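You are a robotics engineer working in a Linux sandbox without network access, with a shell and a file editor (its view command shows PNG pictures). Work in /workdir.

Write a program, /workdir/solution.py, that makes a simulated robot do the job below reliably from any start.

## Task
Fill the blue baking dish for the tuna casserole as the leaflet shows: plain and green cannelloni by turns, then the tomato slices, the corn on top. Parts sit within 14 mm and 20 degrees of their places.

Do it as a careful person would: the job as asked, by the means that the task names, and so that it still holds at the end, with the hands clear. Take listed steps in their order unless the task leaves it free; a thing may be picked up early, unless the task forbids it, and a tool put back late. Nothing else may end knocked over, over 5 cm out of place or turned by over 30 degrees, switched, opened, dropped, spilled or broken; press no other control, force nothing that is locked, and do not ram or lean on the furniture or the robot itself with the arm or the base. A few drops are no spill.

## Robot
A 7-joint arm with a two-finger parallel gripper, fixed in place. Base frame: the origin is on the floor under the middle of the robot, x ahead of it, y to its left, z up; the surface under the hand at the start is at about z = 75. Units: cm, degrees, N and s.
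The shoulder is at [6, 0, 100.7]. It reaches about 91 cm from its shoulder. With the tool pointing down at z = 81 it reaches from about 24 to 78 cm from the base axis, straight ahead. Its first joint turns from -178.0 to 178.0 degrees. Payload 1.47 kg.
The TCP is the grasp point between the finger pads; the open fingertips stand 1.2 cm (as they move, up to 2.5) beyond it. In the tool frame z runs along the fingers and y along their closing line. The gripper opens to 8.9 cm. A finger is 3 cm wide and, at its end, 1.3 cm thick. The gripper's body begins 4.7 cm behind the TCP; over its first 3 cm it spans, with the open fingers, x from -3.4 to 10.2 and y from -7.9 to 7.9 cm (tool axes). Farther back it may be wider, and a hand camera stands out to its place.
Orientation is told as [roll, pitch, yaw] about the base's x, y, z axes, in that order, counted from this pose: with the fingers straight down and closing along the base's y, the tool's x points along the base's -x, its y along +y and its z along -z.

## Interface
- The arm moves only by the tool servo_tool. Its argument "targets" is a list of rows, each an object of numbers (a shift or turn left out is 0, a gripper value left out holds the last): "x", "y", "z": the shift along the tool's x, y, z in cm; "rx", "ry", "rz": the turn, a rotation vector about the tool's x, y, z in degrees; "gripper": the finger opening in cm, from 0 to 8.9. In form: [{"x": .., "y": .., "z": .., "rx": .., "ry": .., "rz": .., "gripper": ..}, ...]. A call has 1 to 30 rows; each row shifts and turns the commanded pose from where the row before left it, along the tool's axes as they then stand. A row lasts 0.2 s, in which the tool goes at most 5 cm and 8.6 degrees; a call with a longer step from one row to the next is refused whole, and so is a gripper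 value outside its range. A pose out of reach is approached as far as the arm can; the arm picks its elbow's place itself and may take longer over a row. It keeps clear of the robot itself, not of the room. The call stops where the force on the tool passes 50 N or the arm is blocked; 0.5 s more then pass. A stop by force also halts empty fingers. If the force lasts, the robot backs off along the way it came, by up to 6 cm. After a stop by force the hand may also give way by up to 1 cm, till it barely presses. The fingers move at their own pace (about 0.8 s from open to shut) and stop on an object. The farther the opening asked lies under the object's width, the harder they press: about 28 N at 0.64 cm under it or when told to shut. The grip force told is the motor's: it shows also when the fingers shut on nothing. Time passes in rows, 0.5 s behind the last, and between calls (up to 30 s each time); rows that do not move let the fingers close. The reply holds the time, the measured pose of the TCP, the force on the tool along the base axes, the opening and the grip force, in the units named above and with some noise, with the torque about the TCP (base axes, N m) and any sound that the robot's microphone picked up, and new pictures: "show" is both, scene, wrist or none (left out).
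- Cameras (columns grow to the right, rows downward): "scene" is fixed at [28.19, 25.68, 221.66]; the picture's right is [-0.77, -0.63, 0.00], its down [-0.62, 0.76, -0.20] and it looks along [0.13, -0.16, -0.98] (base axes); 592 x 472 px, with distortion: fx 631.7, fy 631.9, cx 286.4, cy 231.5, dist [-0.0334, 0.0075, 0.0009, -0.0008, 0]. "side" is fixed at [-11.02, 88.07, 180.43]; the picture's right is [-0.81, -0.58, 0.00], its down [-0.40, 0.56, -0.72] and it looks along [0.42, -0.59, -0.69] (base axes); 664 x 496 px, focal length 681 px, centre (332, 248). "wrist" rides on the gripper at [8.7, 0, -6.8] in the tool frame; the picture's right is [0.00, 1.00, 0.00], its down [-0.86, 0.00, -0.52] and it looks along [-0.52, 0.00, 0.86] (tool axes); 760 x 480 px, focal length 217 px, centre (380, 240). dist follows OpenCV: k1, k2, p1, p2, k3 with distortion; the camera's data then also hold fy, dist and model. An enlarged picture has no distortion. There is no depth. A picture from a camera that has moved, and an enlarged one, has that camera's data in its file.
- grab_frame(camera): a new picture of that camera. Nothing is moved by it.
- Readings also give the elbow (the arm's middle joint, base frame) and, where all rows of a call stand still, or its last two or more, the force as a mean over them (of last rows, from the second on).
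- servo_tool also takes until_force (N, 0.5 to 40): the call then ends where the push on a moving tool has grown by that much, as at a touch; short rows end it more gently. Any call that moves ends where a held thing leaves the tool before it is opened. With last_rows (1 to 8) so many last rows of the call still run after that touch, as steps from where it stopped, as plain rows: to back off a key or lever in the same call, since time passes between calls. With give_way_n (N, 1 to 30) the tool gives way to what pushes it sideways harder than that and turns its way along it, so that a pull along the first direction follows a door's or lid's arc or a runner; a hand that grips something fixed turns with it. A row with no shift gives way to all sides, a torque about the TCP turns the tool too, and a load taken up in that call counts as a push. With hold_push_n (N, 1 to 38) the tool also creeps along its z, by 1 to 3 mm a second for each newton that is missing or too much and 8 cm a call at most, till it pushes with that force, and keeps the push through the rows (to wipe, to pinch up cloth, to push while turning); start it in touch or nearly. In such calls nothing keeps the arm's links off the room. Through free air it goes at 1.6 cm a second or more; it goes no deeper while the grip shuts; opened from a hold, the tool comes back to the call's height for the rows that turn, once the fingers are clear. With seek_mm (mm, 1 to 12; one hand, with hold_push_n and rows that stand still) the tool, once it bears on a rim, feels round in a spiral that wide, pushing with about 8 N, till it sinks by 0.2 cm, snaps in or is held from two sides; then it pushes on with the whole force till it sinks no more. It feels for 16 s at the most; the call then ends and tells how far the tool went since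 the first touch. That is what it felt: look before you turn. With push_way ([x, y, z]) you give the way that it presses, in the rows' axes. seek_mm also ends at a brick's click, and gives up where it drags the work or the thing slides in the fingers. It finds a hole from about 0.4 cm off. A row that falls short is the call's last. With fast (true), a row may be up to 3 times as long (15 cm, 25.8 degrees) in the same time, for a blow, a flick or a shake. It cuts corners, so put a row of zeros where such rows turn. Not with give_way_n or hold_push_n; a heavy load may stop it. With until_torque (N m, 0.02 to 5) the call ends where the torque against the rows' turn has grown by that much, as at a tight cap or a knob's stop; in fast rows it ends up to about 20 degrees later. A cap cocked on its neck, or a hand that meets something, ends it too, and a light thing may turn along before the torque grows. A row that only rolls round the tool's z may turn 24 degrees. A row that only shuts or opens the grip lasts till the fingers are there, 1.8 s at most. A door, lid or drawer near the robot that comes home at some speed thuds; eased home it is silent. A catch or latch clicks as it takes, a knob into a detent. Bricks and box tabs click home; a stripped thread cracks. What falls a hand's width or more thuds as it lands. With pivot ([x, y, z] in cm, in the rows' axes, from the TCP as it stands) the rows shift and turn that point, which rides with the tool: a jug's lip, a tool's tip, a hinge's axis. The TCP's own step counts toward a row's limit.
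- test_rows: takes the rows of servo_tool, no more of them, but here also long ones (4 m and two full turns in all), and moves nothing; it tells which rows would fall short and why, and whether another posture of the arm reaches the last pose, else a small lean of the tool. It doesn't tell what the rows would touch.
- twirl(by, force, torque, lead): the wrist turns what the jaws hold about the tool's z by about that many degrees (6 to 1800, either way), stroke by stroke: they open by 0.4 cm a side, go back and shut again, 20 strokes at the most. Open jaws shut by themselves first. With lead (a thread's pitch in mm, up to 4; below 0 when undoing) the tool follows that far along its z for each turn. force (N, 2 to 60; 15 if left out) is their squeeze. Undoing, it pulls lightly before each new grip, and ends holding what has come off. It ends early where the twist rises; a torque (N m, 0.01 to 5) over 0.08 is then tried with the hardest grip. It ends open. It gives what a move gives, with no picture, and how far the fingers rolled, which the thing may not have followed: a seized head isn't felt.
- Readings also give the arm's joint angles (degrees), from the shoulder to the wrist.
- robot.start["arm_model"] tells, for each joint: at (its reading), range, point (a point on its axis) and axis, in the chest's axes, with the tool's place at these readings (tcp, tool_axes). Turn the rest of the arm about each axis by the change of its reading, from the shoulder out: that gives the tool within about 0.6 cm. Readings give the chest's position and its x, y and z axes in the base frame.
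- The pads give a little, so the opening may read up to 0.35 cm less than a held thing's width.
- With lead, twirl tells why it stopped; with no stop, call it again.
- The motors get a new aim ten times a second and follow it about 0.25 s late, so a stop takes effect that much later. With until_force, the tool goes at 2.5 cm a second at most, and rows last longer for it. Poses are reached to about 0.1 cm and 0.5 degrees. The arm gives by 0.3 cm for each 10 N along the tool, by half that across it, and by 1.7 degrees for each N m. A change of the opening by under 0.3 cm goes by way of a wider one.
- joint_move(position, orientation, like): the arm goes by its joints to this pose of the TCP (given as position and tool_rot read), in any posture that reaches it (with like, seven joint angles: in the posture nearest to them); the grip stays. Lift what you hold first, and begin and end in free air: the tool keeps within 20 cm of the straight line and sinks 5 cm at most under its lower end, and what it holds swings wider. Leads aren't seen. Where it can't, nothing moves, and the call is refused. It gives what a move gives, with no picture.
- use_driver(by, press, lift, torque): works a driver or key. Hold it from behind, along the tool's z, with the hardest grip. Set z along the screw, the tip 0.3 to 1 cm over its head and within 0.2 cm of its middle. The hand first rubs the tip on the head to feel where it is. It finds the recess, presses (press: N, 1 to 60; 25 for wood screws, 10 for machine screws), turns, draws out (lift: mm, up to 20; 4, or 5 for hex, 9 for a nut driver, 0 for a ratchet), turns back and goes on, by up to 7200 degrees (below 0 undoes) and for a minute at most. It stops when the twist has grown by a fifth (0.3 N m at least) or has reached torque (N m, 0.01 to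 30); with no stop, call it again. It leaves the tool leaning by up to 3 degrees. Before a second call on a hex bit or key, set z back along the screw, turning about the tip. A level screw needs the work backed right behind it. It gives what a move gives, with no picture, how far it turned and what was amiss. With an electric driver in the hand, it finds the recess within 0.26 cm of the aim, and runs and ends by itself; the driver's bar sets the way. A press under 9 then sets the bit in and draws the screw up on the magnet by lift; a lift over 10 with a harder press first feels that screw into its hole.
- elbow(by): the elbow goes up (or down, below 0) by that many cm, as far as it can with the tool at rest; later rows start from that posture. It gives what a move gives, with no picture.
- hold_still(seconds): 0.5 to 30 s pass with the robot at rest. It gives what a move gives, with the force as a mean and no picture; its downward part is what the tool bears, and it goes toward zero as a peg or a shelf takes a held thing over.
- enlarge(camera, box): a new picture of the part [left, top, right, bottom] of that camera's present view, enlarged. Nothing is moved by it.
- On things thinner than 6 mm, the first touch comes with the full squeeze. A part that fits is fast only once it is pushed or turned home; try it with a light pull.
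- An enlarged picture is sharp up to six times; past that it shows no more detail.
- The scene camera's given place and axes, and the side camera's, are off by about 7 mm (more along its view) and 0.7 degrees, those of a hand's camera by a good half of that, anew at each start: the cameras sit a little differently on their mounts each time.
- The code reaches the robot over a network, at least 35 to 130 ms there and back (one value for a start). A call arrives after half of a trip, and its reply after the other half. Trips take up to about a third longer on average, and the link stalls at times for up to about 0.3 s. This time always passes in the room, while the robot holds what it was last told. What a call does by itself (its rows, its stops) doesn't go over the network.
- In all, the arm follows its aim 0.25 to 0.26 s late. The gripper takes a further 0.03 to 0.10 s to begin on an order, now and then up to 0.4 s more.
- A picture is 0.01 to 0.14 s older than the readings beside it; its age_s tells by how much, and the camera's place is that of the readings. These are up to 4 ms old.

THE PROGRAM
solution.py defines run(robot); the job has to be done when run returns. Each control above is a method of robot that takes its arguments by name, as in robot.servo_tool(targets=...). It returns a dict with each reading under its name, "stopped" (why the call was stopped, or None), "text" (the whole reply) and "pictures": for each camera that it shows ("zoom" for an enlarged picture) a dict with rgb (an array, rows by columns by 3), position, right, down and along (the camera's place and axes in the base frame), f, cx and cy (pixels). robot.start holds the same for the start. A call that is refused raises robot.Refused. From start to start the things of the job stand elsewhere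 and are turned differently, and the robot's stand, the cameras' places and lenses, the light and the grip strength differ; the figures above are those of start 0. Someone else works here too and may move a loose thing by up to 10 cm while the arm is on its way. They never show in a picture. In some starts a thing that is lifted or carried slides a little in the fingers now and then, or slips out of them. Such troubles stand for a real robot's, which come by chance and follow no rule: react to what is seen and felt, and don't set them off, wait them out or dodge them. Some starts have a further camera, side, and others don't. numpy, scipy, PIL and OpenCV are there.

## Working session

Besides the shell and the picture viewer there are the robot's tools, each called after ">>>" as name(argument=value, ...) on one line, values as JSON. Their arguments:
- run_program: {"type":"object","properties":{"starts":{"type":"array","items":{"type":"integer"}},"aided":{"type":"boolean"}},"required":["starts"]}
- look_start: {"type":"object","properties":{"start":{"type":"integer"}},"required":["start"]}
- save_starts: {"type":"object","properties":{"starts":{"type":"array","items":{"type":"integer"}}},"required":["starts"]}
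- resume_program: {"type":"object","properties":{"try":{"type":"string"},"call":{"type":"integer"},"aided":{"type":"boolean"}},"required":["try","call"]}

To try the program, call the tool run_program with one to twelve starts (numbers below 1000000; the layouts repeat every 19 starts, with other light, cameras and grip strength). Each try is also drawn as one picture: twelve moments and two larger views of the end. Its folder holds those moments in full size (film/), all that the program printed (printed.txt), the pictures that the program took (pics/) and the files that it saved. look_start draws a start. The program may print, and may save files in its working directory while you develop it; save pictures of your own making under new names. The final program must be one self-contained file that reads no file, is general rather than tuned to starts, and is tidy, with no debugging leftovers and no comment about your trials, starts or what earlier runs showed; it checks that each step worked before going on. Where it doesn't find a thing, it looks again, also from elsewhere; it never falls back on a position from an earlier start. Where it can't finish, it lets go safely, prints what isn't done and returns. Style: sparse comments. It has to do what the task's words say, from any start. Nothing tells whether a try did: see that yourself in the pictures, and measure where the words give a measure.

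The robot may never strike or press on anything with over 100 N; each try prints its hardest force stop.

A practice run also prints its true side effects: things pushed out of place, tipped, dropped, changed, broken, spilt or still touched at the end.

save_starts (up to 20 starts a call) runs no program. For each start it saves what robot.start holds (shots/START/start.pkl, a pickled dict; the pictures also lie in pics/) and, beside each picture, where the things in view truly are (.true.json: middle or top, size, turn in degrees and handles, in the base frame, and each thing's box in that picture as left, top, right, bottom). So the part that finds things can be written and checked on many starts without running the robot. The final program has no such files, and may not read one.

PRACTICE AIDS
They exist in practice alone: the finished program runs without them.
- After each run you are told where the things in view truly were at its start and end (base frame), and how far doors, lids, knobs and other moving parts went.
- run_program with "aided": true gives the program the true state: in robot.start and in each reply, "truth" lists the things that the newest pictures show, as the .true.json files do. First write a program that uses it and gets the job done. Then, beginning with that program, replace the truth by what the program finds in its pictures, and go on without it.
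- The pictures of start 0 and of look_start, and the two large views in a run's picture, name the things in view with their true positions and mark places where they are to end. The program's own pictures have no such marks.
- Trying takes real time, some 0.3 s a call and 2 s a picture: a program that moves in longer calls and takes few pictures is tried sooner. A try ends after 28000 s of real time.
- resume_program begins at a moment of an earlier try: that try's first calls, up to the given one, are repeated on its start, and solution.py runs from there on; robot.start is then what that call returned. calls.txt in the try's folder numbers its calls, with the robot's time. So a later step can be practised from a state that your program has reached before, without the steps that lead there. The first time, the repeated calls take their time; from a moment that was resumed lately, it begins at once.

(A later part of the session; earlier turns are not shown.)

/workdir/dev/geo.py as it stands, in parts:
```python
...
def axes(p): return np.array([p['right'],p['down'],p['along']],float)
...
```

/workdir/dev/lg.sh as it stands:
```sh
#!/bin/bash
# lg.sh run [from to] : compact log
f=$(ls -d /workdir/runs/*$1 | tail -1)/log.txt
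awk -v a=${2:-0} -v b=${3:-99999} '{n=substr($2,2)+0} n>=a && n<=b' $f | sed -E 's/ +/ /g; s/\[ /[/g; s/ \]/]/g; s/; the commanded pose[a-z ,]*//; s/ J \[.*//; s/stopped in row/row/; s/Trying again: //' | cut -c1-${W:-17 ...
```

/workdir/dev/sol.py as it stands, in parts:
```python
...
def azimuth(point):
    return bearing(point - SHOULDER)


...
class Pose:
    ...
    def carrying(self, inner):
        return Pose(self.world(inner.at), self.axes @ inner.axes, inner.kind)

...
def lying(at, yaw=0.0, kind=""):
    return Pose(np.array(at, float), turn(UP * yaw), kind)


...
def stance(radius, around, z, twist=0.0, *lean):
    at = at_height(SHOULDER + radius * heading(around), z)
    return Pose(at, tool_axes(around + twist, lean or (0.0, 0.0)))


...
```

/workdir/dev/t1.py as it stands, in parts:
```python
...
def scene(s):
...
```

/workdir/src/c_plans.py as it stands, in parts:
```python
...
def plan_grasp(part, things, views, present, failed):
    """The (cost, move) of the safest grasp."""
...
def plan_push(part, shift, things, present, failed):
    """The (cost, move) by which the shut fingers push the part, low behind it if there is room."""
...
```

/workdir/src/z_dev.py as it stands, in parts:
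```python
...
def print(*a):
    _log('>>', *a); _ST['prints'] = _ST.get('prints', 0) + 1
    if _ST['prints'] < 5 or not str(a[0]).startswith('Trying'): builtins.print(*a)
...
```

```bash
cd /workdir/dev; cat > t4.py <<'E'
from t1 import *
dish,lf,parts=scene(1); pres=stance(45,azimuth(dish.at),89)
def D(x,y,z,yaw,k): return dish.carrying(lying((x,y,z),yaw,k))
p=D(-13.3,0,1.2,90,'plain')
for y in (-2,-4.5,-8,4.5):
    c,m=plan_push(p,y*dish.axes[:,1],[dish,lf],pres,[]); print(y,c,plan_grasp(D(-13.3,y,1.2,90,'plain'),[dish,lf],[],pres,[])[0])
E
python t4.py; cd ..; for r in 61 63 64; do echo == $r; dev/lg.sh 012_start$r | grep -E "PROV|>>|PUSH|PARK|END|Error|SOUND" | cut -c1-120 | head -40; done
```

```text
-2 inf inf
-4.5 inf 4.130721194899859
-8 inf 1.1686494393924214
4.5 inf 4.0900861111646645
== 61
 67 #30 PROVOKED at [-13.1 -10.66 9.39] plain
 68 #31 >> the plain part slipped out.
 124 #64 PROVOKED at [-9.49 1.23 9.48] green
 125 #65 >> the green part slipped out.
 135 #71 >> there's no room to grasp the green part.
 144 #73 >> there's no room to grasp the green part.
 148 #75 >> there's no room to grasp the green part.
 152 #77 >> there's no room to grasp the green part.
 156 #79 >> there's no room to grasp the green part.
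 159 #81 >> there's no room to grasp the green part.
 163 #83 >> there's no room to grasp the green part.
 179 #89 PUSH [2. 0.04] plain [-8.44 -0.17 0.91] err [-0.36 0.11 0.92] yaw 2 tilt 42/0 post [48. -2. -9. 8.] 0.0
 194 #92 >> the fingers are held up behind the plain part.
 197 #95 >> there's no room to grasp the green part.
 201 #97 >> there's no room to grasp the green part.
 206 #99 >> there's no room to grasp the green part.
 210 #101 >> there's no room to grasp the green part.
 215 #103 >> there's no room to grasp the green part.
 219 #105 >> there's no room to grasp the green part.
 223 #107 >> there's no room to grasp the green part.
 228 #109 >> there's no room to grasp the green part.
 232 #111 >> there's no room to grasp the green part.
 236 #113 >> there's no room to grasp the green part.
 240 #115 >> there's no room to grasp the green part.
 245 #117 >> there's no room to grasp the green part.
 248 #119 >> there's no room to grasp the green part.
 252 #121 >> there's no room to grasp the green part.
 255 #123 >> there's no room to grasp the green part.
 258 #125 >> there's no room to grasp the green part.
 261 #127 >> there's no room to grasp the green part.
 264 #129 >> there's no room to grasp the green part.
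 268 #131 >> there's no room to grasp the green part.
 271 #133 >> Not done: cannelloni (6 places), tomato slices (6 places), corn (6 places).
 271 #133 END cpu 123
== 63
 75 #30 PROVOKED at [-14.14 -4.75 9.25] plain
 76 #31 >> the plain part slipped out.
 278 #125 PARK True
 302 #138 PROVOKED at [-13.9 -5.95 9.62] plain
 303 #139 >> the plain part slipped out.
 335 #148 >> a finger is held up beside the plain part.
 393 #166 PARK True
 414 #179 >> the plain part slipped out.
 440 #192 PROVOKED at [-0.05 -1.02 9.65] plain
 441 #193 >> the plain part slipped out.
 516 #227 >> something is in the way in the dish.
 518 #228 PROVOKED at [-8.99 -4.17 9.28] plain
 519 #229 >> the plain part slipped out.
 606 #263 >> the fingers missed the plain part.
 615 #268 >> the plain part isn't where it was.
 629 #272 >> the plain part isn't where it was.
 645 #276 >> the plain part isn't where it was.
 666 #282 >> the plain part isn't where it was.
 685 #288 >> the plain part isn't where it was.
 696 #292 >> the plain part isn't where it was.
 727 #305 >> the fingers missed the plain part.
 742 #311 >> the plain part isn't where it was.
 770 #322 >> the fingers missed the plain part.
 779 #326 >> the plain part isn't where it was.
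 818 #337 >> the fingers missed the plain part.
 833 #342 >> the plain part isn't where it was.
 851 #346 >> the plain part isn't where it was.
 870 #350 >> the plain part isn't where it was.
 922 #361 >> the fingers missed the plain part.
 925 #364 >> Not done: cannelloni (4 places), tomato slices (6 places), corn (6 places).
 925 #364 END cpu 431
== 64
 77 #35 PARK True
 110 #54 PARK True
 129 #63 >> a finger is held up beside the plain part.
 161 #77 PROVOKED at [-5.29 2.37 9.37] plain
 162 #78 >> the plain part slipped out.
 224 #111 PROVOKED at [0.81 4.7 9.56] green
 225 #112 >> the green part slipped out.
 231 #116 >> the green part isn't where it was.
 296 #144 >> a finger is held up beside the green part.
 330 #158 >> the green part slipped out.
 361 #172 >> the green part slipped out.
 394 #186 >> the green part slipped out.
 418 #193 PUSH [1.96 0.38] green [-1.49 0.72 1.83] err [-0.36 -0.02 -0.03] yaw -0 tilt 3/0 post [32. 88. -22. -5.] 0.0
 538 #249 >> the plain part slipped out.
 613 #283 >> the green part slipped out.
 687 #318 PROVOKED at [-0.03 -8.72 9.57] tomato
 688 #319 >> the tomato part slipped out.
 780 #373 PROVOKED at [0.58 1.01 9.45] tomato
 782 #374 >> the tomato part slipped out.
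 871 #428 PROVOKED at [6.83 -10.6 9.5] tomato
 872 #429 >> the tomato part slipped out.
 895 #438 >> a finger is held up beside the tomato part.
 912 #445 PUSH [-2. 0.04] tomato [7. -9.85 0.38] err [-0.07 0.03 0.13] yaw 0 tilt 4/0 post [44. -86. 0. 0.] 0.0
 967 #456 PUSH [1.44 1.39] tomato [-1.46 -11.47 0.42] err [-0.12 0.08 0.08] yaw 0 tilt 2/180 post [31. -32. 0. 0.] 0.0
 1018 #470 >> a finger is held up beside the tomato part.
 1065 #483 >> the fingers missed the tomato part.
 1092 #490 PUSH [-1.44 -1.39] tomato [1.51 -10.03 0.33] err [-0.1 0.13 0.13] yaw 0 tilt 4/180 post [35. -40. 8. 8.] 0.0
 1145 #504 >> a finger is held up beside the tomato part.
 1173 #514 >> a finger is held up beside the tomato part.
 1202 #524 >> a finger is held up beside the tomato part.
 1257 #543 PARK True
 1346 #599 PROVOKED at [0.72 -8.44 9.48] corn
 1347 #600 >> the corn part slipped out.
 1370 #614 PROVOKED at [-0.33 -1.07 9.52] corn
 1371 #615 >> the corn part slipped out.
 1424 #649 PROVOKED at [-2.48 -2.35 9.57] corn
 1425 #650 >> the corn part slipped out.
 1460 #668 PROVOKED at [-2.59 5.09 11.47] corn
 1462 #669 >> the corn part slipped out.
 1513 #703 PROVOKED at [11.34 -7.07 9.68] corn
```

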